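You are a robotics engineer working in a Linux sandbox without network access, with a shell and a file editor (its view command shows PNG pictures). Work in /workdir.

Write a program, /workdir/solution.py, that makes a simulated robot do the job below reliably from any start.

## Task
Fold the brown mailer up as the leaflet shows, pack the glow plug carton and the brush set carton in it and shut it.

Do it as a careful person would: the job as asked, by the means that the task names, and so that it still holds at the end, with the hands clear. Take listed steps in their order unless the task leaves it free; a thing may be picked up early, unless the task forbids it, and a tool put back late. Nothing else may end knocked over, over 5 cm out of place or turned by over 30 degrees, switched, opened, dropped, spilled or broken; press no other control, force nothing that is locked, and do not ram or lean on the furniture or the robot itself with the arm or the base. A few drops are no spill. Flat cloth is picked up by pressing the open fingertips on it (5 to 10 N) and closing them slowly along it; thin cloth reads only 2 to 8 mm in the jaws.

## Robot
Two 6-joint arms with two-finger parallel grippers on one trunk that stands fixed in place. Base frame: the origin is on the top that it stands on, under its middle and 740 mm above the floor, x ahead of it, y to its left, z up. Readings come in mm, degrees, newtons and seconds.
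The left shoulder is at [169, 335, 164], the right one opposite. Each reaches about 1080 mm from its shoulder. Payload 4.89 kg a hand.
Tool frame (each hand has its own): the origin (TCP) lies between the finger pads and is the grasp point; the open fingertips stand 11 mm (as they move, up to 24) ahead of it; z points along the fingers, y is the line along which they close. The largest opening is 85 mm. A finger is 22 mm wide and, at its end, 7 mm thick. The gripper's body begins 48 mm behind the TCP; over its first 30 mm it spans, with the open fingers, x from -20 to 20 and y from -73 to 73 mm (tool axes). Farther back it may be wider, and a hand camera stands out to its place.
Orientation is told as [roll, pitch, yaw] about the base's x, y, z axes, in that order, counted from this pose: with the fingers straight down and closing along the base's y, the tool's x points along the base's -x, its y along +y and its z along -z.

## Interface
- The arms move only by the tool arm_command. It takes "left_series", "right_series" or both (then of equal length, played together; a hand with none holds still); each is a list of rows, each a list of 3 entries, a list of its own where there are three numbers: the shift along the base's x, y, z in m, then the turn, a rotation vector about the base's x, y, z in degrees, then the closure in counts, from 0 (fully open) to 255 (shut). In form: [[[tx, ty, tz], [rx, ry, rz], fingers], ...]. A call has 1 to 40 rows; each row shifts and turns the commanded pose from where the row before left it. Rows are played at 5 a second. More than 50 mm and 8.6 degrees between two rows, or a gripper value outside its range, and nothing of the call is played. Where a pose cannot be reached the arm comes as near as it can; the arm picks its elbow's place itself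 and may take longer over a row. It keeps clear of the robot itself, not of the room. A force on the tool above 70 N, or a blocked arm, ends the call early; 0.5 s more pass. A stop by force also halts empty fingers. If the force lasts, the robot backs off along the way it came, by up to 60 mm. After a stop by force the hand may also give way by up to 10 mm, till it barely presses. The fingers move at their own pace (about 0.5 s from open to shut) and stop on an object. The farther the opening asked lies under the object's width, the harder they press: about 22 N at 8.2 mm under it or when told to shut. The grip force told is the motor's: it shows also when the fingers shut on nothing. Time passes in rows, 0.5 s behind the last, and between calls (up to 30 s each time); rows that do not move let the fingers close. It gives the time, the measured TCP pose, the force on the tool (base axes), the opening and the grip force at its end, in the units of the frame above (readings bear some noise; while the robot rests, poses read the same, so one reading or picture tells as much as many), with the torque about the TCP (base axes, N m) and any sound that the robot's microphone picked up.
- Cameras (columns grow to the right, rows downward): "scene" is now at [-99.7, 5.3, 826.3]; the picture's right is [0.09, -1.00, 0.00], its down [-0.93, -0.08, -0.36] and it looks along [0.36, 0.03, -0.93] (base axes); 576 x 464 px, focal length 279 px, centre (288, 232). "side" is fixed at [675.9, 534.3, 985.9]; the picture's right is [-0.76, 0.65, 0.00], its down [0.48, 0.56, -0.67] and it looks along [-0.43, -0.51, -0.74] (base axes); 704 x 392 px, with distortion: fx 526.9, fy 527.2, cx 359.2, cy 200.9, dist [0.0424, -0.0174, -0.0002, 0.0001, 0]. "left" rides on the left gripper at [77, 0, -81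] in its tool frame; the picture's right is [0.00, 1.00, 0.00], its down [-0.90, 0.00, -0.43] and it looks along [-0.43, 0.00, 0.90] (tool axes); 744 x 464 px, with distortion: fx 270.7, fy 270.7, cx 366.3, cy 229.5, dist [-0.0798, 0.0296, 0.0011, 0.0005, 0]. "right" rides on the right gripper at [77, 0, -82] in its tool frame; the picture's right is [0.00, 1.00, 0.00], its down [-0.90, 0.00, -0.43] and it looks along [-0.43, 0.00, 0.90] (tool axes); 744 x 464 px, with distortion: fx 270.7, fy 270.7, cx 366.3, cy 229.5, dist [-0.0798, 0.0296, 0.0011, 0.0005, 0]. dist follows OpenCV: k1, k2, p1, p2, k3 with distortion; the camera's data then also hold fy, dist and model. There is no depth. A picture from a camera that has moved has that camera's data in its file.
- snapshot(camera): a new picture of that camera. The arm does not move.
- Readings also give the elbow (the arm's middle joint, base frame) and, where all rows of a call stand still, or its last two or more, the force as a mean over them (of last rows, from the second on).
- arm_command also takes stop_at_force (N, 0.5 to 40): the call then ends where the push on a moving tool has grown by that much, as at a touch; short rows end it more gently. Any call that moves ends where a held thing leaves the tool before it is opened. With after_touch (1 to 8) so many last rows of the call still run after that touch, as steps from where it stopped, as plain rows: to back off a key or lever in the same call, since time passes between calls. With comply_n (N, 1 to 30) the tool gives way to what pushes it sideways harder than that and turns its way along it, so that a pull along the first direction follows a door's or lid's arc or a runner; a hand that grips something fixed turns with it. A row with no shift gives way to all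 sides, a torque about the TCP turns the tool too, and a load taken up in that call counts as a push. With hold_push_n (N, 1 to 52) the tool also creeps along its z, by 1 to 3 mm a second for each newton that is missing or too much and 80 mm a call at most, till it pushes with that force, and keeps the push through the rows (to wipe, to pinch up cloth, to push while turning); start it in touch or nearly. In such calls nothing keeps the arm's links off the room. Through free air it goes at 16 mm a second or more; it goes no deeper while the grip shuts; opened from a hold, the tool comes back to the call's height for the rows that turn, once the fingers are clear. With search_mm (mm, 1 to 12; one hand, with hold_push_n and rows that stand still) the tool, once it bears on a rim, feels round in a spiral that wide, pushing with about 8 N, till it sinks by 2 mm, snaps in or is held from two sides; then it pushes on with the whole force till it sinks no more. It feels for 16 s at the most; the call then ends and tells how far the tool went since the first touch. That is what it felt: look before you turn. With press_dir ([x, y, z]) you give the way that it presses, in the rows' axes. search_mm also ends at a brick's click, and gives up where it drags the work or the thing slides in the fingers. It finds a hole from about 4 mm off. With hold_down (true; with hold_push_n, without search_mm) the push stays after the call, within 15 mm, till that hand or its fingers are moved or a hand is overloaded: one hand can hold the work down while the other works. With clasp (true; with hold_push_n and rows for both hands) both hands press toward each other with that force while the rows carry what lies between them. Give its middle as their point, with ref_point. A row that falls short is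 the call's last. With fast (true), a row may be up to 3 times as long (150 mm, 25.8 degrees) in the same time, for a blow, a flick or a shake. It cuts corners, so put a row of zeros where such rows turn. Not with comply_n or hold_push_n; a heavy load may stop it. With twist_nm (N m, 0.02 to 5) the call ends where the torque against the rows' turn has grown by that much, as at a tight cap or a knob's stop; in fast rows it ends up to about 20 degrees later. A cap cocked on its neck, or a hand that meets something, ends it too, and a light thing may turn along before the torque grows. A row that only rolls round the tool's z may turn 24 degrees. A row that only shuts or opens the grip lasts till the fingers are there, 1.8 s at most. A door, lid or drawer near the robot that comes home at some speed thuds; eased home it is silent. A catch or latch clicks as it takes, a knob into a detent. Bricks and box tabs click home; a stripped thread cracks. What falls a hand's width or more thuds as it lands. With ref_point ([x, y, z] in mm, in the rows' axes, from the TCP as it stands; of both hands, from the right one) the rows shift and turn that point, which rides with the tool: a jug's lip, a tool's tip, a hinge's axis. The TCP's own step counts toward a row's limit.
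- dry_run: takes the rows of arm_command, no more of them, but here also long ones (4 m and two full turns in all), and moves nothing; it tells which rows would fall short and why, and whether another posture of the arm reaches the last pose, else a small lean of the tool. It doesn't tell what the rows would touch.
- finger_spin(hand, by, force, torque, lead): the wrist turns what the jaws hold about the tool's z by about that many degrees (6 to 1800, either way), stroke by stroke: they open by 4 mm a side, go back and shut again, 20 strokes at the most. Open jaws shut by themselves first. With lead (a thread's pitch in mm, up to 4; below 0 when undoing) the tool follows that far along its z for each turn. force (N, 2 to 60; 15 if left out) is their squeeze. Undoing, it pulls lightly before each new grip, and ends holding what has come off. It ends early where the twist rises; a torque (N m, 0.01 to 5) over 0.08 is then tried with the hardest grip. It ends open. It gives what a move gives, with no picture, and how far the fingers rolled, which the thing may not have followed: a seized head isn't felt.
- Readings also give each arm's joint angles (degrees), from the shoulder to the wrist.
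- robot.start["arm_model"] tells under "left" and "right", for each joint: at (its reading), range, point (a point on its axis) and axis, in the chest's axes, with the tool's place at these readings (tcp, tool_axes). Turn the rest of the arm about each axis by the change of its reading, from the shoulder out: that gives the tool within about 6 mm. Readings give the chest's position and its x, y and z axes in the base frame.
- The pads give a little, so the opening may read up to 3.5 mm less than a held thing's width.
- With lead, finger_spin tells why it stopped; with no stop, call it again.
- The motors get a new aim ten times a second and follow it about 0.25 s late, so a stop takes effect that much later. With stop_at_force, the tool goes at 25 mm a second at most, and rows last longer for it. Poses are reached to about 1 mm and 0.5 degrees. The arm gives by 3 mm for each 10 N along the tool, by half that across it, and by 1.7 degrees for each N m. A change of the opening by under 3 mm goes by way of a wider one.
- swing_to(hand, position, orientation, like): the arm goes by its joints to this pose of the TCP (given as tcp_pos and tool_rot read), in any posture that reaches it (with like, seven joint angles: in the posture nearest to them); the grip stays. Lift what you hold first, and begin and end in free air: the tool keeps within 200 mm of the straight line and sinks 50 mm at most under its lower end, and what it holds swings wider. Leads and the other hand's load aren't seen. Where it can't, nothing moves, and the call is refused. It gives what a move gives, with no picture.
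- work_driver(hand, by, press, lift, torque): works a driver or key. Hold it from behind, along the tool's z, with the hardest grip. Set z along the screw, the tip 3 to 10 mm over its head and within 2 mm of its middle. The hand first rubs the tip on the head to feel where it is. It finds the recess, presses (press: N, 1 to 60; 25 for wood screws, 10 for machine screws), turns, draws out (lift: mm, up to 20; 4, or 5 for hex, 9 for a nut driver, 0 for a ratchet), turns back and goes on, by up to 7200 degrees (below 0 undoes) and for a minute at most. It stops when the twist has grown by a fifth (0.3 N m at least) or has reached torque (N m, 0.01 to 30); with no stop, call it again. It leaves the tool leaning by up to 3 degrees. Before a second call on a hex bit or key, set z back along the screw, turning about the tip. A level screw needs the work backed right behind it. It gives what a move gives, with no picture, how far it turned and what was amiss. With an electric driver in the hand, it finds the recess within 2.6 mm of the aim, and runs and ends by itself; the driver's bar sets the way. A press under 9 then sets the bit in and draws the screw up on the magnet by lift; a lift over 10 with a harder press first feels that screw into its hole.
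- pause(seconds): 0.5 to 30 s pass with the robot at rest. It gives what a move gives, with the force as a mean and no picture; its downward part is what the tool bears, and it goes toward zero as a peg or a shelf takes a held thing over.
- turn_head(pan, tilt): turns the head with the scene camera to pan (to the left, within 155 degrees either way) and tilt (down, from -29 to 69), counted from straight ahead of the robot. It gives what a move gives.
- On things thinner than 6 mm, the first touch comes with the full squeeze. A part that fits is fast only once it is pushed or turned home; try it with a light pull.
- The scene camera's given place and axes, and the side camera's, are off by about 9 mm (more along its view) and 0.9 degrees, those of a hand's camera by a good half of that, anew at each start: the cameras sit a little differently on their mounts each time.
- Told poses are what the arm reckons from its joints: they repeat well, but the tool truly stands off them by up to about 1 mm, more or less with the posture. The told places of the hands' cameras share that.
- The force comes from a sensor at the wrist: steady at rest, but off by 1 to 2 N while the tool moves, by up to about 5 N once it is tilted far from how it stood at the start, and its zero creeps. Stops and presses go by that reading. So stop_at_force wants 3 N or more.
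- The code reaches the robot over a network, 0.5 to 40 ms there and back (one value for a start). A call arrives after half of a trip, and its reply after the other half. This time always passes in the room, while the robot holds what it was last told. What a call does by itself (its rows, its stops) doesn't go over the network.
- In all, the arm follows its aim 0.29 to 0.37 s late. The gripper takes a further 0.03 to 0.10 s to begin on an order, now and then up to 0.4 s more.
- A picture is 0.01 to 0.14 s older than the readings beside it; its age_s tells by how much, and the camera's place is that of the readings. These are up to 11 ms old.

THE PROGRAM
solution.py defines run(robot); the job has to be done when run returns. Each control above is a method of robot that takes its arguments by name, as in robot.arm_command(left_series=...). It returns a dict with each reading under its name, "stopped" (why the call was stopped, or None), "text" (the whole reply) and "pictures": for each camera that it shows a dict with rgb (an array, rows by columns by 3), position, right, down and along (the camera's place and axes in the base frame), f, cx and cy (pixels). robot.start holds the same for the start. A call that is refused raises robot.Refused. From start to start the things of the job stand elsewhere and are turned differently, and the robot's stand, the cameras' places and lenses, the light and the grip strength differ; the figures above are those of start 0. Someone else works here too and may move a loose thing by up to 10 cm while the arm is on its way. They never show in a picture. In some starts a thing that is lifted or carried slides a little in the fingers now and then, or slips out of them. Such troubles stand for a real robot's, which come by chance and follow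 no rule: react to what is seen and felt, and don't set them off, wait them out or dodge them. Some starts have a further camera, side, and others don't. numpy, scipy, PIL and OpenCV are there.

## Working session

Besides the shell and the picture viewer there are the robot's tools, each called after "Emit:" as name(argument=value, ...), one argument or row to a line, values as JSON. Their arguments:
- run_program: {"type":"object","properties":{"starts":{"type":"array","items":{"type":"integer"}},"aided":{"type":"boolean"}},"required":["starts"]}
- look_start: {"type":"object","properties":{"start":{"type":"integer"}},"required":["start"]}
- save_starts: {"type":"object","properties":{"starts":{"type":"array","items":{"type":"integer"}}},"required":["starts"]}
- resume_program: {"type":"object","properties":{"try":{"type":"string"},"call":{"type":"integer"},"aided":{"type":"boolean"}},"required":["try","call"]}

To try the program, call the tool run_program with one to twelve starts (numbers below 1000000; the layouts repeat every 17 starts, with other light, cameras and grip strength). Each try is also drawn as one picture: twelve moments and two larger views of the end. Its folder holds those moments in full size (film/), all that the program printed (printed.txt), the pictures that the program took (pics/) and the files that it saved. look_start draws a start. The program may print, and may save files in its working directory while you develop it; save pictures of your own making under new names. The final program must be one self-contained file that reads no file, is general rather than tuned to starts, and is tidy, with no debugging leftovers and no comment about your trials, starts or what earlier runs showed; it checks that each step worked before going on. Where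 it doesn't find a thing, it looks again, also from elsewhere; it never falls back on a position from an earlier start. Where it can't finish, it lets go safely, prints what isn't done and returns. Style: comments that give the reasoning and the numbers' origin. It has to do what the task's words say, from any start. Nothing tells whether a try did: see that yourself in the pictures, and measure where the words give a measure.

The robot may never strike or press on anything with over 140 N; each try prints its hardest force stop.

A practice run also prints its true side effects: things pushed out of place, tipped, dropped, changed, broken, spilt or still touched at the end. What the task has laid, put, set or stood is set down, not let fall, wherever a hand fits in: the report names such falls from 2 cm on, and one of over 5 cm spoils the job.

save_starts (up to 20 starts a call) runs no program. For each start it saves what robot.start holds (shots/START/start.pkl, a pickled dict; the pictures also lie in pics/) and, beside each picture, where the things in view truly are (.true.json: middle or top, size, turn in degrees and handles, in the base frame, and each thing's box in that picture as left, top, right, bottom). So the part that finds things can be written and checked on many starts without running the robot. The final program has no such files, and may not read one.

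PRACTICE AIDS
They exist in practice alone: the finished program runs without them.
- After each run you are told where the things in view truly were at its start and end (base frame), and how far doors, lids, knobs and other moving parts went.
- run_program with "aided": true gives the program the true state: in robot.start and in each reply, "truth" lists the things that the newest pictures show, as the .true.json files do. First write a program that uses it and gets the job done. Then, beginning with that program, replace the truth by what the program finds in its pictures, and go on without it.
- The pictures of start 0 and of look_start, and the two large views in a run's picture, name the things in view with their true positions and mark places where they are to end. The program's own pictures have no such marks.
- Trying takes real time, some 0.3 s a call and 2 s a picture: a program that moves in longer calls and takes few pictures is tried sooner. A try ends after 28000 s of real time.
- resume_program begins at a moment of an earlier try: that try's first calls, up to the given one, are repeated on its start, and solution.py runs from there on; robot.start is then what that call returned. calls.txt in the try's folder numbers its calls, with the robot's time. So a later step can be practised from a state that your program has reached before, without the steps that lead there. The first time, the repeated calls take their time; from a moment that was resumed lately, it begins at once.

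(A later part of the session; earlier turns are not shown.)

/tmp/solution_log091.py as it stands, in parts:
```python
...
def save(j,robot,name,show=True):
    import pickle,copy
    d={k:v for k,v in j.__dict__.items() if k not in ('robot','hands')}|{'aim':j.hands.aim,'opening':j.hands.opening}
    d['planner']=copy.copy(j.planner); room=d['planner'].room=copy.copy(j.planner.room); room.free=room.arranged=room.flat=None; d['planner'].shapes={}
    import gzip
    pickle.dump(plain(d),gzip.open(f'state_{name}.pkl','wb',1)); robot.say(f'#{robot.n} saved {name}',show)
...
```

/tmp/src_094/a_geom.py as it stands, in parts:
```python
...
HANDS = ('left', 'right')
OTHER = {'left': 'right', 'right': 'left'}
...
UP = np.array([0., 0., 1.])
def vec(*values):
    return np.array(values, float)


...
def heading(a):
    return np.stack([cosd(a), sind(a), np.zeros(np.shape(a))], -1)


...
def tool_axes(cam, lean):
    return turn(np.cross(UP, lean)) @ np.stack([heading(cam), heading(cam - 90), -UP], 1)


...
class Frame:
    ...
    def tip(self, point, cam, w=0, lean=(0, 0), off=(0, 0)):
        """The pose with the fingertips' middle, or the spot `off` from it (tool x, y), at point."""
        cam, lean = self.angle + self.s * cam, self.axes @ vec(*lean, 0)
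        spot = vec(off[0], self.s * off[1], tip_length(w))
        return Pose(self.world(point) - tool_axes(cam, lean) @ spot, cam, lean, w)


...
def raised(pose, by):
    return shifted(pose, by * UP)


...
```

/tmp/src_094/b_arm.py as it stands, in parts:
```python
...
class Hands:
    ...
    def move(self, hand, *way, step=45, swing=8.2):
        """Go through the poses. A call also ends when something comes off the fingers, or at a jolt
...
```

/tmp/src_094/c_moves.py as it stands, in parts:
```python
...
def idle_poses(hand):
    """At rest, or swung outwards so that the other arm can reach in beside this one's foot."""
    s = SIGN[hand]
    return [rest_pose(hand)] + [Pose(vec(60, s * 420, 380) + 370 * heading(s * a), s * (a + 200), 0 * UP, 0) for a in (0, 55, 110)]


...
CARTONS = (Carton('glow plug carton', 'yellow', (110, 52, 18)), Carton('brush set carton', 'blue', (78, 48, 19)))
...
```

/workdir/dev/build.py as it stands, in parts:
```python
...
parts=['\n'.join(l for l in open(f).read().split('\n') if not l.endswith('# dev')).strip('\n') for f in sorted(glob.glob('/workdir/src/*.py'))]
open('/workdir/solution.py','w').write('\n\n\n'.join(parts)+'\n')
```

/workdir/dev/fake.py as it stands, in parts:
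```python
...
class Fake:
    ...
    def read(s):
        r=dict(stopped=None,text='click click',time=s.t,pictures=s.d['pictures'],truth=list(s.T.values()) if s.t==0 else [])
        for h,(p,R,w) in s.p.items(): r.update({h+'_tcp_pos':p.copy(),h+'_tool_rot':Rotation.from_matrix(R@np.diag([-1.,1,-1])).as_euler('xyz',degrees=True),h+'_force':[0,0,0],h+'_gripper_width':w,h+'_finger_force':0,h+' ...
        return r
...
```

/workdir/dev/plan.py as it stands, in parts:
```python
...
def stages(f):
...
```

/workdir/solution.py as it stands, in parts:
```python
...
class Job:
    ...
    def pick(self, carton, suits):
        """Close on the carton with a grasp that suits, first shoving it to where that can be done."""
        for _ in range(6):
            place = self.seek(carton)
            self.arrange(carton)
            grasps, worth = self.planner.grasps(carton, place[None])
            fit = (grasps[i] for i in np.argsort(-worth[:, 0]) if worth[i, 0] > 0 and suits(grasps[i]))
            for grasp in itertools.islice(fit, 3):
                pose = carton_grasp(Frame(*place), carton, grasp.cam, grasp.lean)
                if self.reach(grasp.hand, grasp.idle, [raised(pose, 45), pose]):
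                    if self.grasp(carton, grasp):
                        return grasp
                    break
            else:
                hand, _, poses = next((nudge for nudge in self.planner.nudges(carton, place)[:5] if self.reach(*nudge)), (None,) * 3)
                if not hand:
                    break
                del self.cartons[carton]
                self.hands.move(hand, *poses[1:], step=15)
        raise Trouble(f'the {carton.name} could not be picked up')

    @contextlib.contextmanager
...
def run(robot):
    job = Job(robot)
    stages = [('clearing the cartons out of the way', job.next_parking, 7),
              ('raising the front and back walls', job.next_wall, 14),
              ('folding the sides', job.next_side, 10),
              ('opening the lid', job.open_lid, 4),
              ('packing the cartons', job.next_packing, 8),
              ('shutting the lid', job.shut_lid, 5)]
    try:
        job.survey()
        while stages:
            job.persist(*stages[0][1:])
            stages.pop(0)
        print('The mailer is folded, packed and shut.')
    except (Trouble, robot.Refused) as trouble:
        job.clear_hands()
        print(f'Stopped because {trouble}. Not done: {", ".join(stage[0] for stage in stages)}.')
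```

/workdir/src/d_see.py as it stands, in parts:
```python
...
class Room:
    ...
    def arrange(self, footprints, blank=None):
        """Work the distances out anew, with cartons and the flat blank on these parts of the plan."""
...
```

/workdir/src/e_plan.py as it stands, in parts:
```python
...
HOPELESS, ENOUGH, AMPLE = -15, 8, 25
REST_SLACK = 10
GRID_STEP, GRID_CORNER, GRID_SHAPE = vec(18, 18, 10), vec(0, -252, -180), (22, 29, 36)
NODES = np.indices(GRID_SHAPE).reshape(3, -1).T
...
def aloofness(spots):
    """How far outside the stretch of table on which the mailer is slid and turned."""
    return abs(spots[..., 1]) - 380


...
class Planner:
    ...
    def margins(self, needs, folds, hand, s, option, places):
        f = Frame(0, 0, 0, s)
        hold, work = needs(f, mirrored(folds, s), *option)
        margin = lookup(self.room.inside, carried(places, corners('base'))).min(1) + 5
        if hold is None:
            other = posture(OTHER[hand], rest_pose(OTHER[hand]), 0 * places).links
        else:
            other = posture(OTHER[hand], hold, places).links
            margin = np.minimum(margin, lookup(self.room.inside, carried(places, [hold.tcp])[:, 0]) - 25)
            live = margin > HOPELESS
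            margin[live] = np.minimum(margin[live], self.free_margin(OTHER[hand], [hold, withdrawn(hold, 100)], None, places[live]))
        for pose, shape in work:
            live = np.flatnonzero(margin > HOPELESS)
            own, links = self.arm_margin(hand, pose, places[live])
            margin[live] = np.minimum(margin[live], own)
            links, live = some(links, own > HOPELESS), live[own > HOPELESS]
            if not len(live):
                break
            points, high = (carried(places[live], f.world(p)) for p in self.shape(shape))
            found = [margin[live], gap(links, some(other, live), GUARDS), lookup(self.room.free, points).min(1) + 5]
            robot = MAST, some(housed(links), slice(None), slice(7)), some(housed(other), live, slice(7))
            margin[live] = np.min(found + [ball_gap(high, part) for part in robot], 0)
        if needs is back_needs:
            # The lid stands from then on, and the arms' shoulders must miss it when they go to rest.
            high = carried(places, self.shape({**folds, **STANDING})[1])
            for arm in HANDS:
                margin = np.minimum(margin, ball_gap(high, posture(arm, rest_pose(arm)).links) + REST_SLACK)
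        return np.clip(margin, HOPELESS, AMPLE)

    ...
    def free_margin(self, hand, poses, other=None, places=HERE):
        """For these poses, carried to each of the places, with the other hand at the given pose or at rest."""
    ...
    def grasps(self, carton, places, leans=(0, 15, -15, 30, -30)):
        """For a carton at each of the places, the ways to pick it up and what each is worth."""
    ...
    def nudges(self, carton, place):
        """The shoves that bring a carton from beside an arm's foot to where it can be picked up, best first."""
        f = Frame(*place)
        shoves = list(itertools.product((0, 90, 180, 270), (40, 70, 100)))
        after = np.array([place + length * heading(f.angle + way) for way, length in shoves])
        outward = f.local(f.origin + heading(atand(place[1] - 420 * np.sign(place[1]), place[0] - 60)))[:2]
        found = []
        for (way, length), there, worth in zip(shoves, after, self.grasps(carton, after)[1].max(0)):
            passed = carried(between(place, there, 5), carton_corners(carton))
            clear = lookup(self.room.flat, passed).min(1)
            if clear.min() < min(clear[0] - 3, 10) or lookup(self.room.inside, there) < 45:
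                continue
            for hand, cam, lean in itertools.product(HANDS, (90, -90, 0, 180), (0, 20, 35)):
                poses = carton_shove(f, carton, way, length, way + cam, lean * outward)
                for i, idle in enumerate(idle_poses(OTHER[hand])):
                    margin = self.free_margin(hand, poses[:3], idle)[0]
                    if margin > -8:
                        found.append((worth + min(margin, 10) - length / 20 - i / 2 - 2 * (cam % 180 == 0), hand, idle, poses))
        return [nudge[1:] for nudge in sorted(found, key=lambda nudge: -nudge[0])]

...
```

```bash
cd /workdir; python3 - <<'E'
import re
p='src/e_plan.py'; s=open(p).read()
s=s.replace("REST_SLACK = 10\n","")
s=s.replace("""            # The lid stands from then on, and the arms' shoulders must miss it when they go to rest.
""","""            # The lid stands from then on and must miss the arms at rest, which are modelled some 10 mm too thick.
""")
s=s.replace(".links) + REST_SLACK)",".links) + 10)")
s=s.replace("return abs(spots[..., 1]) - 380","return abs(spots[..., 1]) - 400")
open(p,'w').write(s)
E
python3 dev/build.py; python3 -c "import solution; print('ok')"; awk 'length>135' solution.py | wc -l; grep -n "# dev\|REST_SLACK\|robot.keep" solution.py; diff /tmp/solution_clean_094.py solution.py; cp solution.py /tmp/solution_095.py
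```

```text
ok
0
1118c1118
<     return abs(spots[..., 1]) - 380
---
>     return abs(spots[..., 1]) - 400
1186a1187,1191
>         if needs is back_needs:
>             # The lid stands from then on and must miss the arms at rest, which are modelled some 10 mm too thick.
>             high = carried(places, self.shape({**folds, **STANDING})[1])
>             for arm in HANDS:
>                 margin = np.minimum(margin, ball_gap(high, posture(arm, rest_pose(arm)).links) + 10)
1336,1337c1341,1342
<         """From what the robot does not check itself: the room and the card's points. A carton in the
<         hand, taken as three balls in a row, must also keep off the robot."""
---
>         """From what the robot does not check itself, the room and the card's points: of the arm, and of the
>         hand alone from the card. A carton in the hand, taken as three balls in a row, must also keep off the robot."""
1345c1350
<         return min(found)
---
>         return min(found), ball_gap(card[None], some(links, slice(None), slice(7, None)))[0]
1358,1359c1363,1364
<         def clearance(poses):
<             return min(self.clearance(hand, pose, other, card, laden) for pose in poses)
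---
>         def clearances(poses):
>             return np.min([self.clearance(hand, pose, other, card, laden) for pose in poses], 0)
1361,1362c1366,1373
<         least, tight = min(0, clearance([start, goal])) - (0 if laden else 8), []
<         for via, height in [*itertools.product(vias, heights), *itertools.product(vias, (200, 130))]:
---
>         plans = [(via, height, height) for via, height in itertools.product(vias, heights)]
>         # Near the mast there is no room straight above the work, but there is farther ahead.
>         low = min(start, goal, key=lambda pose: pose.tcp[2])
>         plans += [(low.tcp[:2] + (ahead, 0), 290, height) for height in (200, 130) for ahead in (70, 130)]
>         plans += [(via, height, height) for via, height in itertools.product(vias, (200, 130))]
>         # The housings are modelled some 8 mm too large. The fingers get no such leeway: they would hook the card.
>         least, tight = np.minimum(clearances([start, goal]), (0, 8)) - (0 if laden else 8, 2), []
>         for via, top, height in plans:
1364c1375
<             if via:
---
>             if via is not None:
1366,1368c1377,1379
<                 way.insert(1, middle._replace(tcp=vec(*via, max(height, min(start.tcp[2], goal.tcp[2])))))
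<             poses = sampled(hand, way, 30, 15)
<             clear, own = clearance(poses), self.free_margin(hand, poses[:-1], other)[0]
---
>                 way.insert(1, middle._replace(tcp=vec(*via, max(top, low.tcp[2]))))
>             poses = sampled(hand, way, 20, 15)
>             (clear, hand_clear), own = clearances(poses), self.free_margin(hand, poses[:-1], other)[0]
1371c1382
<             elif clear >= least:
---
>             elif clear >= least[0] and hand_clear >= least[1]:
```

Emit:
run_program(
  starts=[324,326,330],
)

```text
start 324: the program ran to its end; ended at 550 s after 3287 calls; force stops 0; side effects: none; picture: runs/095_start324/film.png
truly, at the start (base frame, mm): brown mailer middle [244.0, 5.0, 2.0], turned 96.0 degrees; glow plug carton middle [192.0, -322.0, 9.0], turned 45.0 degrees; brown mailer inside top [240.0, 5.0, 3.0], turned 96.0 degrees; brush set carton middle [224.0, 393.0, 10.0], turned -39.0 degrees; brown mailer left front ear middle [341.0, -96.0, 2.0], turned to -0.0 degrees (shut 90.0, open 0.0); brown mailer front wall middle [329.0, 15.0, 2.0], turned to 0.0 degrees (shut 90.0, open 0.0); brown mailer left inner wall middle [266.0, -188.0, 2.0], turned to 0.0 degrees (shut 90.0, open 0.0); brown mailer left wall top middle [262.0, -153.0, 2.0], turned to 0.0 degrees (shut 90.0, open 0.0); brown mailer left outer wall middle [258.0, -117.0, 2.0], turned to -0.0 degrees (shut 90.0, open 0.0); brown mailer right front ear middle [316.0, 125.0, 2.0], turned to -0.0 degrees (shut 90.0, open 0.0); brown mailer left back ear middle [172.0, -115.0, 2.0], turned to 0.0 degrees (shut 90.0, open 0.0)
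truly, at the end (base frame, mm): brown mailer middle [244.0, 5.0, 2.0], turned 96.0 degrees; glow plug carton middle [177.0, -404.0, 9.0], turned 46.0 degrees; brown mailer inside top [240.0, 5.0, 3.0], turned 96.0 degrees; brush set carton middle [224.0, 393.0, 10.0], turned -39.0 degrees; brown mailer left inner wall middle [266.0, -188.0, 2.0], turned to 0.0 degrees (shut 90.0, open 0.0); brown mailer right front ear middle [316.0, 125.0, 2.0], turned to -0.0 degrees (shut 90.0, open 0.0); brown mailer left wall top middle [262.0, -153.0, 2.0], turned to 0.0 degrees (shut 90.0, open 0.0); brown mailer right inner wall middle [222.0, 199.0, 2.0], turned to 0.0 degrees (shut 90.0, open 0.0); brown mailer left front ear middle [341.0, -96.0, 2.0], turned to -0.0 degrees (shut 90.0, open 0.0); brown mailer right wall top middle [226.0, 164.0, 2.0], turned to 0.0 degrees (shut 90.0, open 0.0); brown mailer left outer wall middle [258.0, -117.0, 2.0], turned to -0.0 degrees (shut 90.0, open 0.0); brown mailer right outer wall middle [230.0, 128.0, 2.0], turned to -0.0 degrees (shut 90.0, open 0.0)
truly, parts that move: brown mailer left front ear turns from 90 (shut) to 0 (open) degrees: -0 at the start, -0 to -0 on the way, -0 at the end; brown mailer front wall turns from 90 (shut) to 0 (open) degrees: 0 at the start, 0 to 0 on the way, 0 at the end; brown mailer left inner wall turns from 90 (shut) to 0 (open) degrees: 0 at the start, 0 to 0 on the way, 0 at the end; brown mailer left wall top turns from 90 (shut) to 0 (open) degrees: 0 at the start, 0 to 0 on the way, 0 at the end; brown mailer left outer wall turns from 90 (shut) to 0 (open) degrees: -0 at the start, -0 to -0 on the way, -0 at the end; brown mailer right front ear turns from 90 (shut) to 0 (open)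 degrees: -0 at the start, -0 to -0 on the way, -0 at the end; brown mailer left back ear turns from 90 (shut) to 0 (open) degrees: 0 at the start, 0 to 0 on the way, 0 at the end; brown mailer right inner wall turns from 90 (shut) to 0 (open) degrees: 0 at the start, 0 to 0 on the way, 0 at the end
Trying again: the left arm fell short
Trying again: the glow plug carton could not be picked up
Trying again: the glow plug carton could not be picked up
Trying again: the glow plug carton could not be picked up
Trying again: the glow plug carton could not be picked up
Trying again: the glow plug carton could not be picked up
Trying again: the glow plug carton could not be picked up
Stopped because too many attempts failed. Not done: clearing the cartons out of the way, raising the front and back walls, folding the sides, opening the lid, packing the cartons, shutting the lid.

start 326: the program ran to its end; ended at 1183 s after 505 calls; force stops 0; side effects: none; picture: runs/095_start326/film.png
truly, at the start (base frame, mm): brown mailer middle [35.0, -178.0, 2.0], turned -97.0 degrees; glow plug carton middle [168.0, 167.0, 9.0], turned 19.0 degrees; brown mailer inside top [39.0, -179.0, 3.0], turned -97.0 degrees; brush set carton middle [247.0, -380.0, 10.0], turned -92.0 degrees; leaflet middle [495.0, -60.0, 133.0], turned -76.0 degrees; brown mailer left lid wing middle [218.0, -97.0, 2.0], turned to 0.0 degrees (shut 90.0, open 0.0); brown mailer tuck flap middle [285.0, -210.0, 2.0], turned to -0.0 degrees (shut 90.0, open 0.0); brown mailer lid middle [205.0, -200.0, 2.0], turned to -0.0 degrees (shut 90.0, open 0.0); brown mailer left back ear middle [133.0, -78.0, 2.0], turned to 0.0 degrees (shut 90.0, open 0.0); brown mailer back wall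 middle [121.0, -189.0, 2.0], turned to -0.0 degrees (shut 90.0, open 0.0); brown mailer right lid wing middle [192.0, -302.0, 2.0], turned to 0.0 degrees (shut 90.0, open 0.0)
truly, at the end (base frame, mm): brown mailer middle [134.0, -121.0, 2.0], turned -118.0 degrees; glow plug carton middle [133.0, -122.0, 12.0], turned 63.0 degrees; brush set carton middle [134.0, -121.0, 31.0], turned 63.0 degrees; leaflet middle [505.0, -57.0, 133.0], turned -78.0 degrees; pen pot middle [660.0, 250.0, 49.0], turned -90.0 degrees; brown mailer back wall middle [181.0, -146.0, 34.0], turned to 91.2 degrees (shut 90.0, open 0.0); brown mailer right wall top middle [93.0, -199.0, 67.0], turned to 86.2 degrees (shut 90.0, open 0.0); brown mailer right back ear middle [119.0, -212.0, 32.0], turned to 89.5 degrees (shut 90.0, open 0.0); brown mailer lid middle [134.0, -121.0, 64.0], turned to 91.3 degrees (shut 90.0, open 0.0); brown mailer right lid wing middle [98.0, -193.0, 40.0], turned to 89.1 degrees (shut 90.0, open 0.0)
truly, parts that move: brown mailer left lid wing turns from 90 (shut) to 0 (open) degrees: 0 at the start, 0 to 155.4 on the way, 91 at the end; brown mailer tuck flap turns from 90 (shut) to 0 (open) degrees: -0 at the start, -12.5 to 113.4 on the way, 88.3 at the end; brown mailer lid turns from 90 (shut) to 0 (open) degrees: -0 at the start, -56.5 to 91.4 on the way, 91.3 at the end; brown mailer left back ear turns from 90 (shut) to 0 (open) degrees: 0 at the start, -69.5 to 154.9 on the way, 89.5 at the end; brown mailer back wall turns from 90 (shut) to 0 (open) degrees: -0 at the start, -0 to 159.8 on the way, 91.2 at the end; brown mailer right lid wing turns from 90 (shut) to 0 (open) degrees: 0 at the start, 0 to 146.9 on the way, 89.1 at the end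; brown mailer left wall top turns from 90 (shut) to 0 (open) degrees: 0 at the start, -0.1 to 99 on the way, 86.7 at the end; brown mailer left inner wall turns from 90 (shut) to 0 (open) degrees: 0 at the start, -0.1 to 110.1 on the way, 92.7 at the end
Trying again: the right arm finds no way to where it should go
The mailer is folded, packed and shut.

start 330: the program ran to its end; ended at 1149 s after 516 calls; force stops 1, the hardest at 70 N; side effects: none; picture: runs/095_start330/film.png
truly, at the start (base frame, mm): brown mailer middle [62.0, 178.0, 2.0], turned -102.0 degrees; glow plug carton middle [291.0, 394.0, 9.0], turned -128.0 degrees; brown mailer inside top [66.0, 177.0, 3.0], turned -102.0 degrees; brush set carton middle [188.0, -170.0, 10.0], turned -38.0 degrees; leaflet middle [495.0, 74.0, 133.0], turned -109.0 degrees; brown mailer tuck flap middle [309.0, 125.0, 2.0], turned to -0.0 degrees (shut 90.0, open 0.0); brown mailer right lid wing middle [208.0, 41.0, 2.0], turned to 0.0 degrees (shut 90.0, open 0.0); brown mailer lid middle [230.0, 142.0, 2.0], turned to -0.0 degrees (shut 90.0, open 0.0); brown mailer left lid wing middle [252.0, 243.0, 2.0], turned to 0.0 degrees (shut 90.0, open 0.0); brown mailer right back ear middle [122.0, 51.0, 2.0], turned to 0.0 degrees (shut 90.0, open 0.0); brown mailer back wall middle [147.0, 160.0, 2.0], turned to -0.0 degrees (shut 90.0, open 0.0)
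truly, at the end (base frame, mm): brown mailer middle [272.0, 109.0, 2.0], turned -120.0 degrees; glow plug carton middle [270.0, 107.0, 12.0], turned -121.0 degrees; brown mailer inside top [276.0, 107.0, 3.0], turned -120.0 degrees; brush set carton middle [273.0, 109.0, 31.0], turned 60.0 degrees; brown mailer left wall top middle [316.0, 184.0, 67.0], turned to 88.1 degrees (shut 90.0, open 0.0); brown mailer left outer wall middle [318.0, 187.0, 34.0], turned to 89.6 degrees (shut 90.0, open 0.0); brown mailer left lid wing middle [314.0, 177.0, 40.0], turned to 89.1 degrees (shut 90.0, open 0.0); brown mailer left inner wall middle [315.0, 181.0, 35.0], turned to 91.2 degrees (shut 90.0, open 0.0); brown mailer left back ear middle [342.0, 169.0, 32.0], turned to 89.5 degrees (shut 90.0, open 0.0); brown mailer left front ear middle [290.0, 200.0, 33.0], turned to 89.5 degrees (shut 90.0, open 0.0); brown mailer lid middle [272.0, 108.0, 64.0], turned to 91.3 degrees (shut 90.0, open 0.0); leaflet middle [526.0, 61.0, 133.0], turned -103.0 degrees; notebook middle [610.0, -270.0, 7.0], turned -102.0 degrees; brown mailer back wall middle [318.0, 82.0, 34.0], turned to 91.2 degrees (shut 90.0, open 0.0); brown mailer front wall middle [225.0, 136.0, 34.0], turned to 89.1 degrees (shut 90.0, open 0.0); brown mailer tuck flap middle [228.0, 135.0, 33.0], turned to 88.3 degrees (shut 90.0, open 0.0)
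truly, parts that move: brown mailer tuck flap turns from 90 (shut) to 0 (open) degrees: -0 at the start, -13 to 110.2 on the way, 88.3 at the end; brown mailer right lid wing turns from 90 (shut) to 0 (open) degrees: 0 at the start, 0 to 145.2 on the way, 89.1 at the end; brown mailer lid turns from 90 (shut) to 0 (open) degrees: -0 at the start, -54.5 to 91.4 on the way, 91.3 at the end; brown mailer left lid wing turns from 90 (shut) to 0 (open) degrees: 0 at the start, 0 to 149.8 on the way, 89.1 at the end; brown mailer right back ear turns from 90 (shut) to 0 (open) degrees: 0 at the start, -69.1 to 146.1 on the way, 89.4 at the end; brown mailer back wall turns from 90 (shut) to 0 (open) degrees: -0 at the start, -0 to 159.7 on the way, 91.2 at the end; brown mailer left back ear turns from 90 (shut) to 0 (open) degrees: 0 at the start, -69.1 to 152.8 on the way, 89.5 at the end; brown mailer right outer wall turns from 90 (shut) to 0 (open) degrees: -0 at the start, -1 to 90.4 on the way, 89.6 at the end
The mailer is folded, packed and shut.
```

```bash
cd /workdir/runs/095_start324; grep -v dry_run calls.txt | cut -c1-170 | head -90; grep -c dry_run calls.txt
```

```text
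1 1.1 s turn_head
2 1.1 s snapshot
3 2.7 s arm_command
4 4.0 s arm_command
5 7.5 s arm_command
6 10.5 s arm_command
7 10.5 s snapshot
8 10.6 s snapshot
9 10.8 s snapshot
11 21.4 s arm_command
12 21.4 s snapshot
14 26.7 s arm_command
16 31.8 s arm_command
17 31.8 s snapshot
19 37.1 s arm_command
20 37.1 s snapshot
22 44.7 s arm_command
24 51.2 s arm_command
26 51.2 s snapshot
28 53.9 s arm_command
30 53.9 s snapshot
31 55.1 s arm_command
32 56.2 s arm_command
34 58.3 s arm_command
36 64.9 s arm_command
38 69.0 s arm_command
39 69.1 s snapshot
40 69.2 s snapshot
41 69.3 s snapshot
77 80.8 s arm_command
113 86.2 s arm_command
149 93.1 s arm_command
185 98.6 s arm_command
221 103.5 s arm_command
257 109.1 s arm_command
293 112.3 s arm_command
329 117.9 s arm_command
399 125.4 s arm_command
435 131.1 s arm_command
471 137.2 s arm_command
507 142.5 s arm_command
543 147.2 s arm_command
579 153.4 s arm_command
580 153.4 s snapshot
581 153.6 s snapshot
582 153.7 s snapshot
618 165.7 s arm_command
654 170.4 s arm_command
690 176.5 s arm_command
726 181.1 s arm_command
762 185.6 s arm_command
798 191.1 s arm_command
834 194.1 s arm_command
870 198.8 s arm_command
940 205.6 s arm_command
976 210.2 s arm_command
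1012 216.3 s arm_command
1048 221.1 s arm_command
1084 225.7 s arm_command
1120 231.7 s arm_command
1121 231.7 s snapshot
1122 231.8 s snapshot
1123 231.9 s snapshot
1159 244.2 s arm_command
1195 249.3 s arm_command
1231 255.3 s arm_command
1267 260.8 s arm_command
1303 265.6 s arm_command
1339 271.1 s arm_command
1375 274.2 s arm_command
1411 279.0 s arm_command
1481 285.4 s arm_command
1517 289.9 s arm_command
1553 295.9 s arm_command
1589 301.0 s arm_command
1625 306.7 s arm_command
1661 313.4 s arm_command
1662 313.5 s snapshot
1663 313.6 s snapshot
1664 313.7 s snapshot
1700 325.3 s arm_command
1736 329.9 s arm_command
1772 335.9 s arm_command
1808 340.3 s arm_command
1844 344.6 s arm_command
1880 349.4 s arm_command
1916 352.4 s arm_command
1952 357.0 s arm_command
2022 363.5 s arm_command
2058 368.0 s arm_command
3156
```

View /workdir/runs/095_start324/film.png

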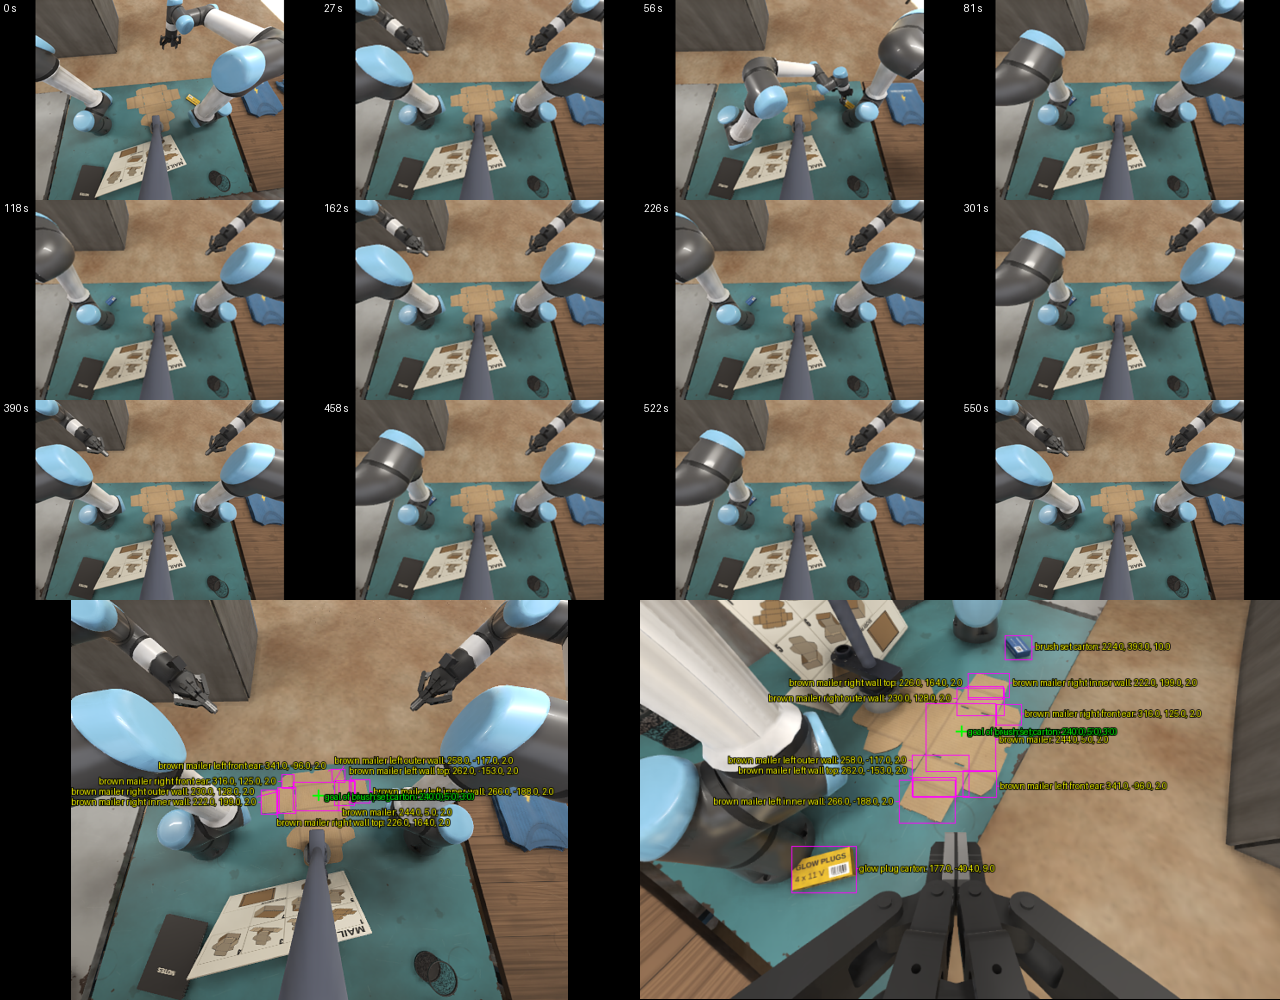

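```bash
cd /workdir; ls runs/095_start324/pics | head -30 | tr '\n' ' '; cat > /tmp/t9.py <<'E'
import sys; sys.path.insert(0,'/tmp'); from t3 import *
import glob
st=sorted(int(p.split('_')[-1][:-4]) for p in glob.glob('/workdir/runs/091_start205/state_*.pkl'))
j=job('/workdir/runs/091_start205/state_%d.pkl'%st[0]); P=j.planner
c=[k for k in CARTONS if 'glow' in k.name][0]; print(j.cartons,j.frame.place)
a=j.cartons[c][2]; place=vec(177,-404,a+1); j.cartons[c]=place; j.arrange(c)
t=time.time(); g,w=P.grasps(c,place[None])
for i in np.argsort(-w[:,0])[:14]: print(g[i].hand,g[i].idle.tcp.round(),g[i][2:],w[i,0].round(1))
N=P.nudges(c,place); print(len(N),time.time()-t)
for k,(hand,idle,poses) in enumerate(N[:60]): print(k,hand,idle.tcp.round(),poses[1].tcp.round(),(poses[2].tcp-poses[1].tcp).round(),round(poses[1].cam),poses[1].lean.round(),'m',P.free_margin(hand,poses[:3],idle)[0].round())
E
OMP_NUM_THREADS=1 timeout 100 python3 /tmp/t9.py; grep -n "def carton_shove" -A16 src/c_moves.py; grep -n "def carton_grasp" -A10 src/c_moves.py; grep -n "def can" -A16 src/b_arm.py; grep -n "fell short" -B14 -A3 src/b_arm.py; python3 -c "
from PIL import Image
import glob
fs=sorted(glob.glob('/workdir/runs/095_start324/pics/*left.png'))
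print(fs[:8])
fs=[f for f in fs if int(f.split('/')[-1][:3]) in (26,30)]
im=Image.new('RGB',(744*2,464))
for i,f in enumerate(fs): im.paste(Image.open(f),(744*i,0))
im.save('/tmp/h.png')"
```

```text
000_left.json 000_left.png 000_right.json 000_right.png 000_scene.json 000_scene.png 000_side.json 000_side.png 002_scene.json 002_scene.png 008_scene.json 008_scene.png 009_left.json 009_left.png 010_right.json 010_right.png 015_left.json 015_left.png 022_right.json 022_right.png 026_scene.json 026_scene.png 034_left.json 034_left.png 038_left.json 038_left.png 049_scene.json 049_scene.png 050_left.json 050_left.png {Carton(name='glow plug carton', colour='yellow', size=(110, 52, 18)): array([ 189.6, -323.2,   44.5]), Carton(name='brush set carton', colour='blue', size=(78, 48, 19)): array([223.4, 394.4, -42.1])} [ 243.5    6.1 -173.6]
left [ -67. -768.  380.] (0, 30) -6.7
left [ -67. -768.  380.] (0, 15) -9.0
left [ 430. -420.  380.] (180, 30) -15.2
right [430. 420. 380.] (0, -30) -16.5
right [-67. 768. 380.] (0, -30) -16.5
right [272. 723. 380.] (0, -30) -16.5
right [410. 320. 335.] (0, -30) -16.5
right [410. 320. 335.] (180, -30) -16.5
right [-67. 768. 380.] (180, -30) -16.5
right [272. 723. 380.] (180, -30) -16.5
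right [430. 420. 380.] (180, -30) -16.5
left [ 430. -420.  380.] (0, 15) -17.1
left [ 410. -320.  335.] (180, 30) -17.5
right [272. 723. 380.] (0, 30) -18.6
123 3.1592934131622314
0 right [410. 320. 335.] [ 157. -369.   31.] [ 58. -57.   0.] 316 [35.  5.  0.] m -3.0
1 right [430. 420. 380.] [ 157. -369.   31.] [ 58. -57.   0.] 316 [35.  5.  0.] m -3.0
2 right [272. 723. 380.] [ 157. -369.   31.] [ 58. -57.   0.] 316 [35.  5.  0.] m -3.0
3 right [-67. 768. 380.] [ 157. -369.   31.] [ 58. -57.   0.] 316 [35.  5.  0.] m -3.0
4 right [410. 320. 335.] [ 157. -369.   31.] [ 80. -78.   0.] 316 [35.  5.  0.] m -3.0
5 right [430. 420. 380.] [ 157. -369.   31.] [ 80. -78.   0.] 316 [35.  5.  0.] m -3.0
6 right [272. 723. 380.] [ 157. -369.   31.] [ 80. -78.   0.] 316 [35.  5.  0.] m -3.0
7 right [-67. 768. 380.] [ 157. -369.   31.] [ 80. -78.   0.] 316 [35.  5.  0.] m -3.0
8 left [ -67. -768.  380.] [ 157. -369.   31.] [ 58. -57.   0.] 406 [35.  5.  0.] m -7.0
9 left [ -67. -768.  380.] [ 157. -369.   31.] [ 80. -78.   0.] 406 [35.  5.  0.] m -7.0
10 right [410. 320. 335.] [ 157. -369.   31.] [ 37. -36.   0.] 316 [35.  5.  0.] m -3.0
11 right [430. 420. 380.] [ 157. -369.   31.] [ 37. -36.   0.] 316 [35.  5.  0.] m -3.0
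12 right [272. 723. 380.] [ 157. -369.   31.] [ 37. -36.   0.] 316 [35.  5.  0.] m -3.0
13 right [-67. 768. 380.] [ 157. -369.   31.] [ 37. -36.   0.] 316 [35.  5.  0.] m -3.0
14 left [ -67. -768.  380.] [ 157. -369.   31.] [ 37. -36.   0.] 406 [35.  5.  0.] m -7.0
15 right [410. 320. 335.] [ 224. -435.   31.] [-37.  36.   0.] 226 [35.  5.  0.] m 10.0
16 right [410. 320. 335.] [ 224. -435.   31.] [-37.  36.   0.] 46 [35.  5.  0.] m 10.0
17 left [ 430. -420.  380.] [ 224. -435.   31.] [-37.  36.   0.] 226 [35.  5.  0.] m 12.0
18 left [ 430. -420.  380.] [ 224. -435.   31.] [-37.  36.   0.] 46 [35.  5.  0.] m 12.0
19 right [430. 420. 380.] [ 224. -435.   31.] [-37.  36.   0.] 226 [35.  5.  0.] m 10.0
20 right [430. 420. 380.] [ 224. -435.   31.] [-37.  36.   0.] 46 [35.  5.  0.] m 10.0
21 right [272. 723. 380.] [ 224. -435.   31.] [-37.  36.   0.] 226 [35.  5.  0.] m 10.0
22 right [272. 723. 380.] [ 224. -435.   31.] [-37.  36.   0.] 46 [35.  5.  0.] m 10.0
23 left [ -67. -768.  380.] [ 224. -435.   31.] [-37.  36.   0.] 46 [35.  5.  0.] m 12.0
24 right [-67. 768. 380.] [ 224. -435.   31.] [-37.  36.   0.] 226 [35.  5.  0.] m 10.0
25 right [-67. 768. 380.] [ 224. -435.   31.] [-37.  36.   0.] 46 [35.  5.  0.] m 10.0
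26 right [410. 320. 335.] [ 224. -435.   31.] [-37.  36.   0.] 316 [35.  5.  0.] m 10.0
27 right [430. 420. 380.] [ 224. -435.   31.] [-37.  36.   0.] 316 [35.  5.  0.] m 10.0
28 right [272. 723. 380.] [ 224. -435.   31.] [-37.  36.   0.] 316 [35.  5.  0.] m 10.0
29 right [-67. 768. 380.] [ 224. -435.   31.] [-37.  36.   0.] 316 [35.  5.  0.] m 10.0
30 left [ 430. -420.  380.] [ 224. -435.   31.] [-37.  36.   0.] 316 [35.  5.  0.] m 9.0
31 right [410. 320. 335.] [ 224. -435.   31.] [-58.  57.   0.] 46 [35.  5.  0.] m 0.0
32 right [430. 420. 380.] [ 224. -435.   31.] [-58.  57.   0.] 46 [35.  5.  0.] m 0.0
33 right [272. 723. 380.] [ 224. -435.   31.] [-58.  57.   0.] 46 [35.  5.  0.] m 0.0
34 left [ 430. -420.  380.] [ 219. -436.   31.] [-37.  36.   0.] 46 [20.  3.  0.] m 4.0
35 right [-67. 768. 380.] [ 224. -435.   31.] [-58.  57.   0.] 46 [35.  5.  0.] m 0.0
36 right [410. 320. 335.] [ 224. -435.   31.] [-58.  57.   0.] 316 [35.  5.  0.] m 0.0
37 right [430. 420. 380.] [ 224. -435.   31.] [-58.  57.   0.] 316 [35.  5.  0.] m 0.0
38 right [410. 320. 335.] [ 244. -348.   31.] [-36. -37.   0.] 316 [35.  5.  0.] m 25.0
39 right [410. 320. 335.] [ 244. -348.   31.] [-36. -37.   0.] 136 [35.  5.  0.] m 17.0
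40 right [410. 320. 335.] [ 224. -435.   31.] [-58.  57.   0.] 226 [35.  5.  0.] m -2.0
41 right [272. 723. 380.] [ 224. -435.   31.] [-58.  57.   0.] 316 [35.  5.  0.] m 0.0
42 left [ 430. -420.  380.] [ 238. -349.   31.] [-36. -37.   0.] 316 [20.  3.  0.] m 17.0
43 right [430. 420. 380.] [ 244. -348.   31.] [-36. -37.   0.] 316 [35.  5.  0.] m 25.0
44 right [430. 420. 380.] [ 244. -348.   31.] [-36. -37.   0.] 136 [35.  5.  0.] m 17.0
45 right [430. 420. 380.] [ 224. -435.   31.] [-58.  57.   0.] 226 [35.  5.  0.] m -2.0
46 right [-67. 768. 380.] [ 224. -435.   31.] [-58.  57.   0.] 316 [35.  5.  0.] m 0.0
47 right [272. 723. 380.] [ 244. -348.   31.] [-36. -37.   0.] 316 [35.  5.  0.] m 25.0
48 right [272. 723. 380.] [ 244. -348.   31.] [-36. -37.   0.] 136 [35.  5.  0.] m 17.0
49 left [ 430. -420.  380.] [ 224. -435.   31.] [-58.  57.   0.] 46 [35.  5.  0.] m -3.0
50 right [272. 723. 380.] [ 224. -435.   31.] [-58.  57.   0.] 226 [35.  5.  0.] m -2.0
51 left [ -67. -768.  380.] [ 244. -348.   31.] [-36. -37.   0.] 136 [35.  5.  0.] m 24.0
52 right [-67. 768. 380.] [ 244. -348.   31.] [-36. -37.   0.] 316 [35.  5.  0.] m 25.0
53 right [-67. 768. 380.] [ 244. -348.   31.] [-36. -37.   0.] 136 [35.  5.  0.] m 17.0
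54 right [-67. 768. 380.] [ 224. -435.   31.] [-58.  57.   0.] 226 [35.  5.  0.] m -2.0
55 right [410. 320. 335.] [ 244. -348.   31.] [-36. -37.   0.] 226 [35.  5.  0.] m 25.0
56 right [410. 320. 335.] [ 244. -348.   31.] [-36. -37.   0.] 406 [35.  5.  0.] m 25.0
57 left [ -67. -768.  380.] [ 224. -435.   31.] [-58.  57.   0.] 46 [35.  5.  0.] m -3.0
58 left [ -67. -768.  380.] [ 238. -349.   31.] [-36. -37.   0.] 316 [20.  3.  0.] m 9.0
59 left [ -67. -768.  380.] [ 238. -349.   31.] [-36. -37.   0.] 136 [20.  3.  0.] m 9.0
262:def carton_shove(f, carton, direction, length, cam, lean):
263-    """The shut fingers push through the carton's middle."""
264-    ahead = heading(direction)
265-    touch = -(abs(ahead) @ carton.size / 2 + 9) * ahead + (5 + 11 * sind(norm(lean))) * UP
266-    start, end = (f.tip(touch + by * ahead, cam, 0, lean) for by in (-12, length))
267-    return [raised(start, 45), start, end, raised(f.tip(touch + (length - 12) * ahead, cam, 0, lean), 45)]
268-
269-
270-def pack_pose(f, carton, cam):
271-    """Holding the carton along the box with its underside at the table's level."""
272-    return f.tip((0, 0, 7), cam, carton.size[1])._replace(w=0)
273-
274-
275-# What each step asks of the arms, for the planner: the holding hand's pose, and telling poses of
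276-# the working hand, each with the folds that the mailer has then.
277-
278-def edge_needs(f, folds, panel, y, cam):
252:def carton_grasp(f, carton, cam, lean, shut=False):
253-    """Across the carton's width, the fingertips 7 mm over the table; f has X along the carton."""
254-    open_ = f.tip((0, 0, 7 + 11 * sind(abs(lean))), cam, carton.size[1], (lean, 0))
255-    return open_._replace(w=0 if shut else carton.size[1] + 24)
256-
257-
258-def carton_corners(carton):
259-    return vec(*carton.size) * vec((1, 1, 0), (1, -1, 0), (-1, -1, 0), (-1, 1, 0)) / 2
260-
261-
262-def carton_shove(f, carton, direction, length, cam, lean):
138:    def can(self, hand, *way):
139-        """Whether the robot's own check lets the hand go this way."""
140-        path = sampled(hand, [self.aim[hand], *way], 110, 25)
141-        return 'would fall short' not in self.robot.dry_run(**self.series(hand, path[:40]))['text']
142-
143-    def command(self, hand, path, **options):
144-        self.reading = self.robot.arm_command(**self.series(hand, path), **options)
145-        self.heard += self.reading['text']
146-        self.opening[hand] = path[-1].w
147-        self.aim[hand] = path[-1]
148-        if self.reading['stopped'] or 'measured one' in self.reading['text']:
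149-            self.settle(*HANDS)
150-        return self.reading['stopped']
151-
152-    def play(self, hand, path, **options):
153-        """After a stop both arms count from where they stand, so a hand that was pressing must press anew."""
154-        other, pressed = OTHER[hand], self.aim[OTHER[hand]]
159-        return stopped
160-
161-    def move(self, hand, *way, step=45, swing=8.2):
162-        """Go through the poses. A call also ends when something comes off the fingers, or at a jolt
163-        in the hand that holds the work down: then go on."""
164-        path = sampled(hand, [self.aim[hand], *way], step, swing)
165-        for _ in range(8):
166-            start, part, path = self.aim[hand], path[:40], path[40:]
167-            stopped, here = self.play(hand, part), self.pose(hand)
168-            nearest = int(np.argmin([norm(pose.tcp - here.tcp) for pose in part]))
169-            if 'out of reach' in self.reading['text'] and norm(here.tcp - part[-1].tcp) > 12:
170-                # At the rim of the robot's guard most ways are barred, but not the one it came by.
171-                came = [start, *part[:nearest]][:-4:-1]
172-                self.play(hand, sampled(hand, [self.aim[hand], *came], step, swing)[:40])
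173:                raise Trouble(f'the {hand} arm fell short')
174-            if stopped:
175-                if 'left the tool' not in stopped and f'({OTHER[hand]} hand)' not in stopped:
176-                    raise Trouble(f'the {hand} arm was stopped: {stopped}')
['/workdir/runs/095_start324/pics/000_left.png', '/workdir/runs/095_start324/pics/009_left.png', '/workdir/runs/095_start324/pics/015_left.png', '/workdir/runs/095_start324/pics/034_left.png', '/workdir/runs/095_start324/pics/038_left.png', '/workdir/runs/095_start324/pics/050_left.png', '/workdir/runs/095_start324/pics/1151_left.png', '/workdir/runs/095_start324/pics/1697_left.png']
```

View /tmp/h.png

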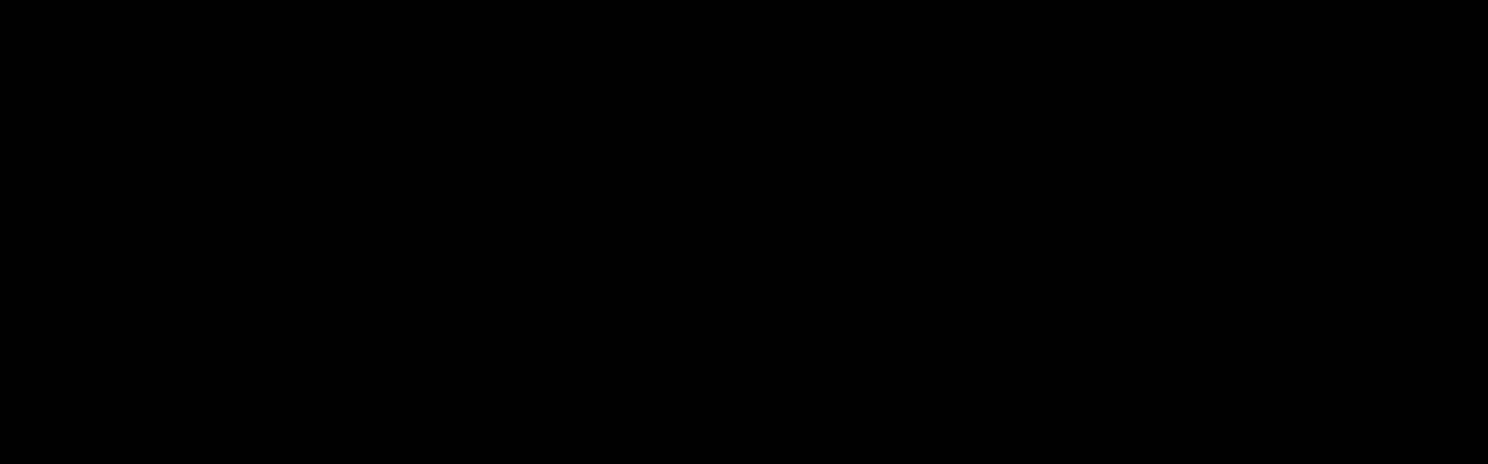

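```bash
cd /workdir; cp -r src /tmp/src_095; python3 - <<'E'
p='src/c_moves.py'; s=open(p).read()
s=s.replace('''def pack_pose(f, carton, cam):''','''def carton_drag(f, carton, direction, length, cam, lean):
    """The shut fingertips bear on the carton's top, 20 mm behind its leading edge, and draw it along: they
    grip it better than the table does. They aim 3.5 mm too deep, for which the arm's give makes some 12 N."""
    ahead, up = heading(direction), UP @ tool_axes(cam, vec(*lean[:2], 0))
    touch = (abs(ahead) @ carton.size / 2 - 20) * ahead + (carton.size[2] + abs(up[:2]) @ (11, 7) - 3.5) * UP
    start, end = (f.tip(touch + by * ahead, cam, 0, lean) for by in (0, length))
    return [raised(start, 40), start, end, raised(end, 40)]


def pack_pose(f, carton, cam):''')
open(p,'w').write(s)
p='src/e_plan.py'; s=open(p).read()
old=s[s.index("            for hand, cam, lean in itertools.product(HANDS, (90, -90, 0, 180), (0, 20, 35)):"):s.index("        return [nudge[1:] for nudge")]
new='''            for means, hand, cam, lean in itertools.product((carton_shove, carton_drag), HANDS, (90, -90, 0, 180), (0, 20, 35)):
                poses, idles = means(f, carton, way, length, way + cam, lean * outward), idle_poses(OTHER[hand])
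                margins = [min(self.free_margin(hand, poses[:3], idle)[0], 10) - i / 2 for i, idle in enumerate(idles)]
                if max(margins) > -9:
                    # A push is surer than friction, so a drag only wins where there is hardly room behind the carton.
                    loss = length / 20 + 2 * (cam % 180 == 0) + 8 * (means is carton_drag)
                    found.append((worth + max(margins) - loss, hand, idles[np.argmax(margins)], poses))
'''
s=s.replace(old,new)
s=s.replace('"""The shoves that bring a carton from beside','"""The shoves and drags that bring a carton from beside')
open(p,'w').write(s)
E
sed -i 's/N\[:60\]/N[:10]/; s/\[:14\]/[:1]/' /tmp/t9.py; OMP_NUM_THREADS=1 timeout 100 python3 /tmp/t9.py; python3 dev/build.py; cp solution.py /tmp/solution_096.py
python3 - <<'E'
s=open('/workdir/solution.py').read()
s=s.replace("        while stages:\n","        stages = stages[:1]\n        while stages:\n")
s=s.replace("                del self.cartons[carton]\n                self.hands.move(hand, *poses[1:], step=15)\n","                del self.cartons[carton]\n                print('nudge',place,hand,poses[1].tcp,poses[2].tcp)\n                self.hands.move(hand, *poses[1:], step=15)\n")
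s=s.replace("job.next_parking, 7","job.next_parking, 3").replace("The mailer is folded, packed and shut.","Parking stage only: done.")
open('/workdir/solution.py','w').write(s)
E
grep -n "nudge'" solution.py; grep -n "def tip" -A8 src/a_geom.py src/b_arm.py src/c_moves.py | head -14
```

```text
{Carton(name='glow plug carton', colour='yellow', size=(110, 52, 18)): array([ 189.6, -323.2,   44.5]), Carton(name='brush set carton', colour='blue', size=(78, 48, 19)): array([223.4, 394.4, -42.1])} [ 243.5    6.1 -173.6]
left [ -67. -768.  380.] (0, 30) -6.7
115 5.984724521636963
0 right [410. 320. 335.] [ 195. -406.   41.] [ 50. -49.   0.] 406 [35.  5.  0.] m 16.0
1 right [410. 320. 335.] [ 195. -406.   41.] [ 50. -49.   0.] 226 [35.  5.  0.] m 16.0
2 left [ 410. -320.  335.] [ 210. -378.   41.] [28. 29.  0.] -44 [20.  3.  0.] m 15.0
3 right [410. 320. 335.] [ 215. -377.   41.] [28. 29.  0.] 136 [35.  5.  0.] m 25.0
4 right [410. 320. 335.] [ 215. -377.   41.] [28. 29.  0.] -44 [35.  5.  0.] m 25.0
5 right [410. 320. 335.] [ 215. -377.   41.] [70. 71.  0.] 136 [35.  5.  0.] m 25.0
6 right [410. 320. 335.] [ 215. -377.   41.] [70. 71.  0.] -44 [35.  5.  0.] m 25.0
7 left [ 410. -320.  335.] [ 210. -378.   41.] [49. 50.  0.] -44 [20.  3.  0.] m 11.0
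8 right [410. 320. 335.] [ 215. -377.   41.] [49. 50.  0.] 136 [35.  5.  0.] m 25.0
9 right [410. 320. 335.] [ 215. -377.   41.] [49. 50.  0.] -44 [35.  5.  0.] m 25.0
1708:                print('nudge',place,hand,poses[1].tcp,poses[2].tcp)
src/a_geom.py:77:def tip_length(w):
src/a_geom.py-78-    """How far the fingertips stand ahead of the TCP: they swing on links, 11 open to 24 shut."""
src/a_geom.py-79-    return np.sqrt(57.15 ** 2 - (w / 2 - 5.6) ** 2) - 33.25
src/a_geom.py-80-
src/a_geom.py-81-
src/a_geom.py-82-class Frame:
src/a_geom.py-83-    """A frame on the table. With s = -1 its Y is mirrored, so one recipe serves both sides."""
src/a_geom.py-84-
src/a_geom.py-85-    def __init__(self, x, y, angle, s=1):
--
src/a_geom.py:99:    def tip(self, point, cam, w=0, lean=(0, 0), off=(0, 0)):
src/a_geom.py-100-        """The pose with the fingertips' middle, or the spot `off` from it (tool x, y), at point."""
src/a_geom.py-101-        cam, lean = self.angle + self.s * cam, self.axes @ vec(*lean, 0)
src/a_geom.py-102-        spot = vec(off[0], self.s * off[1], tip_length(w))
```

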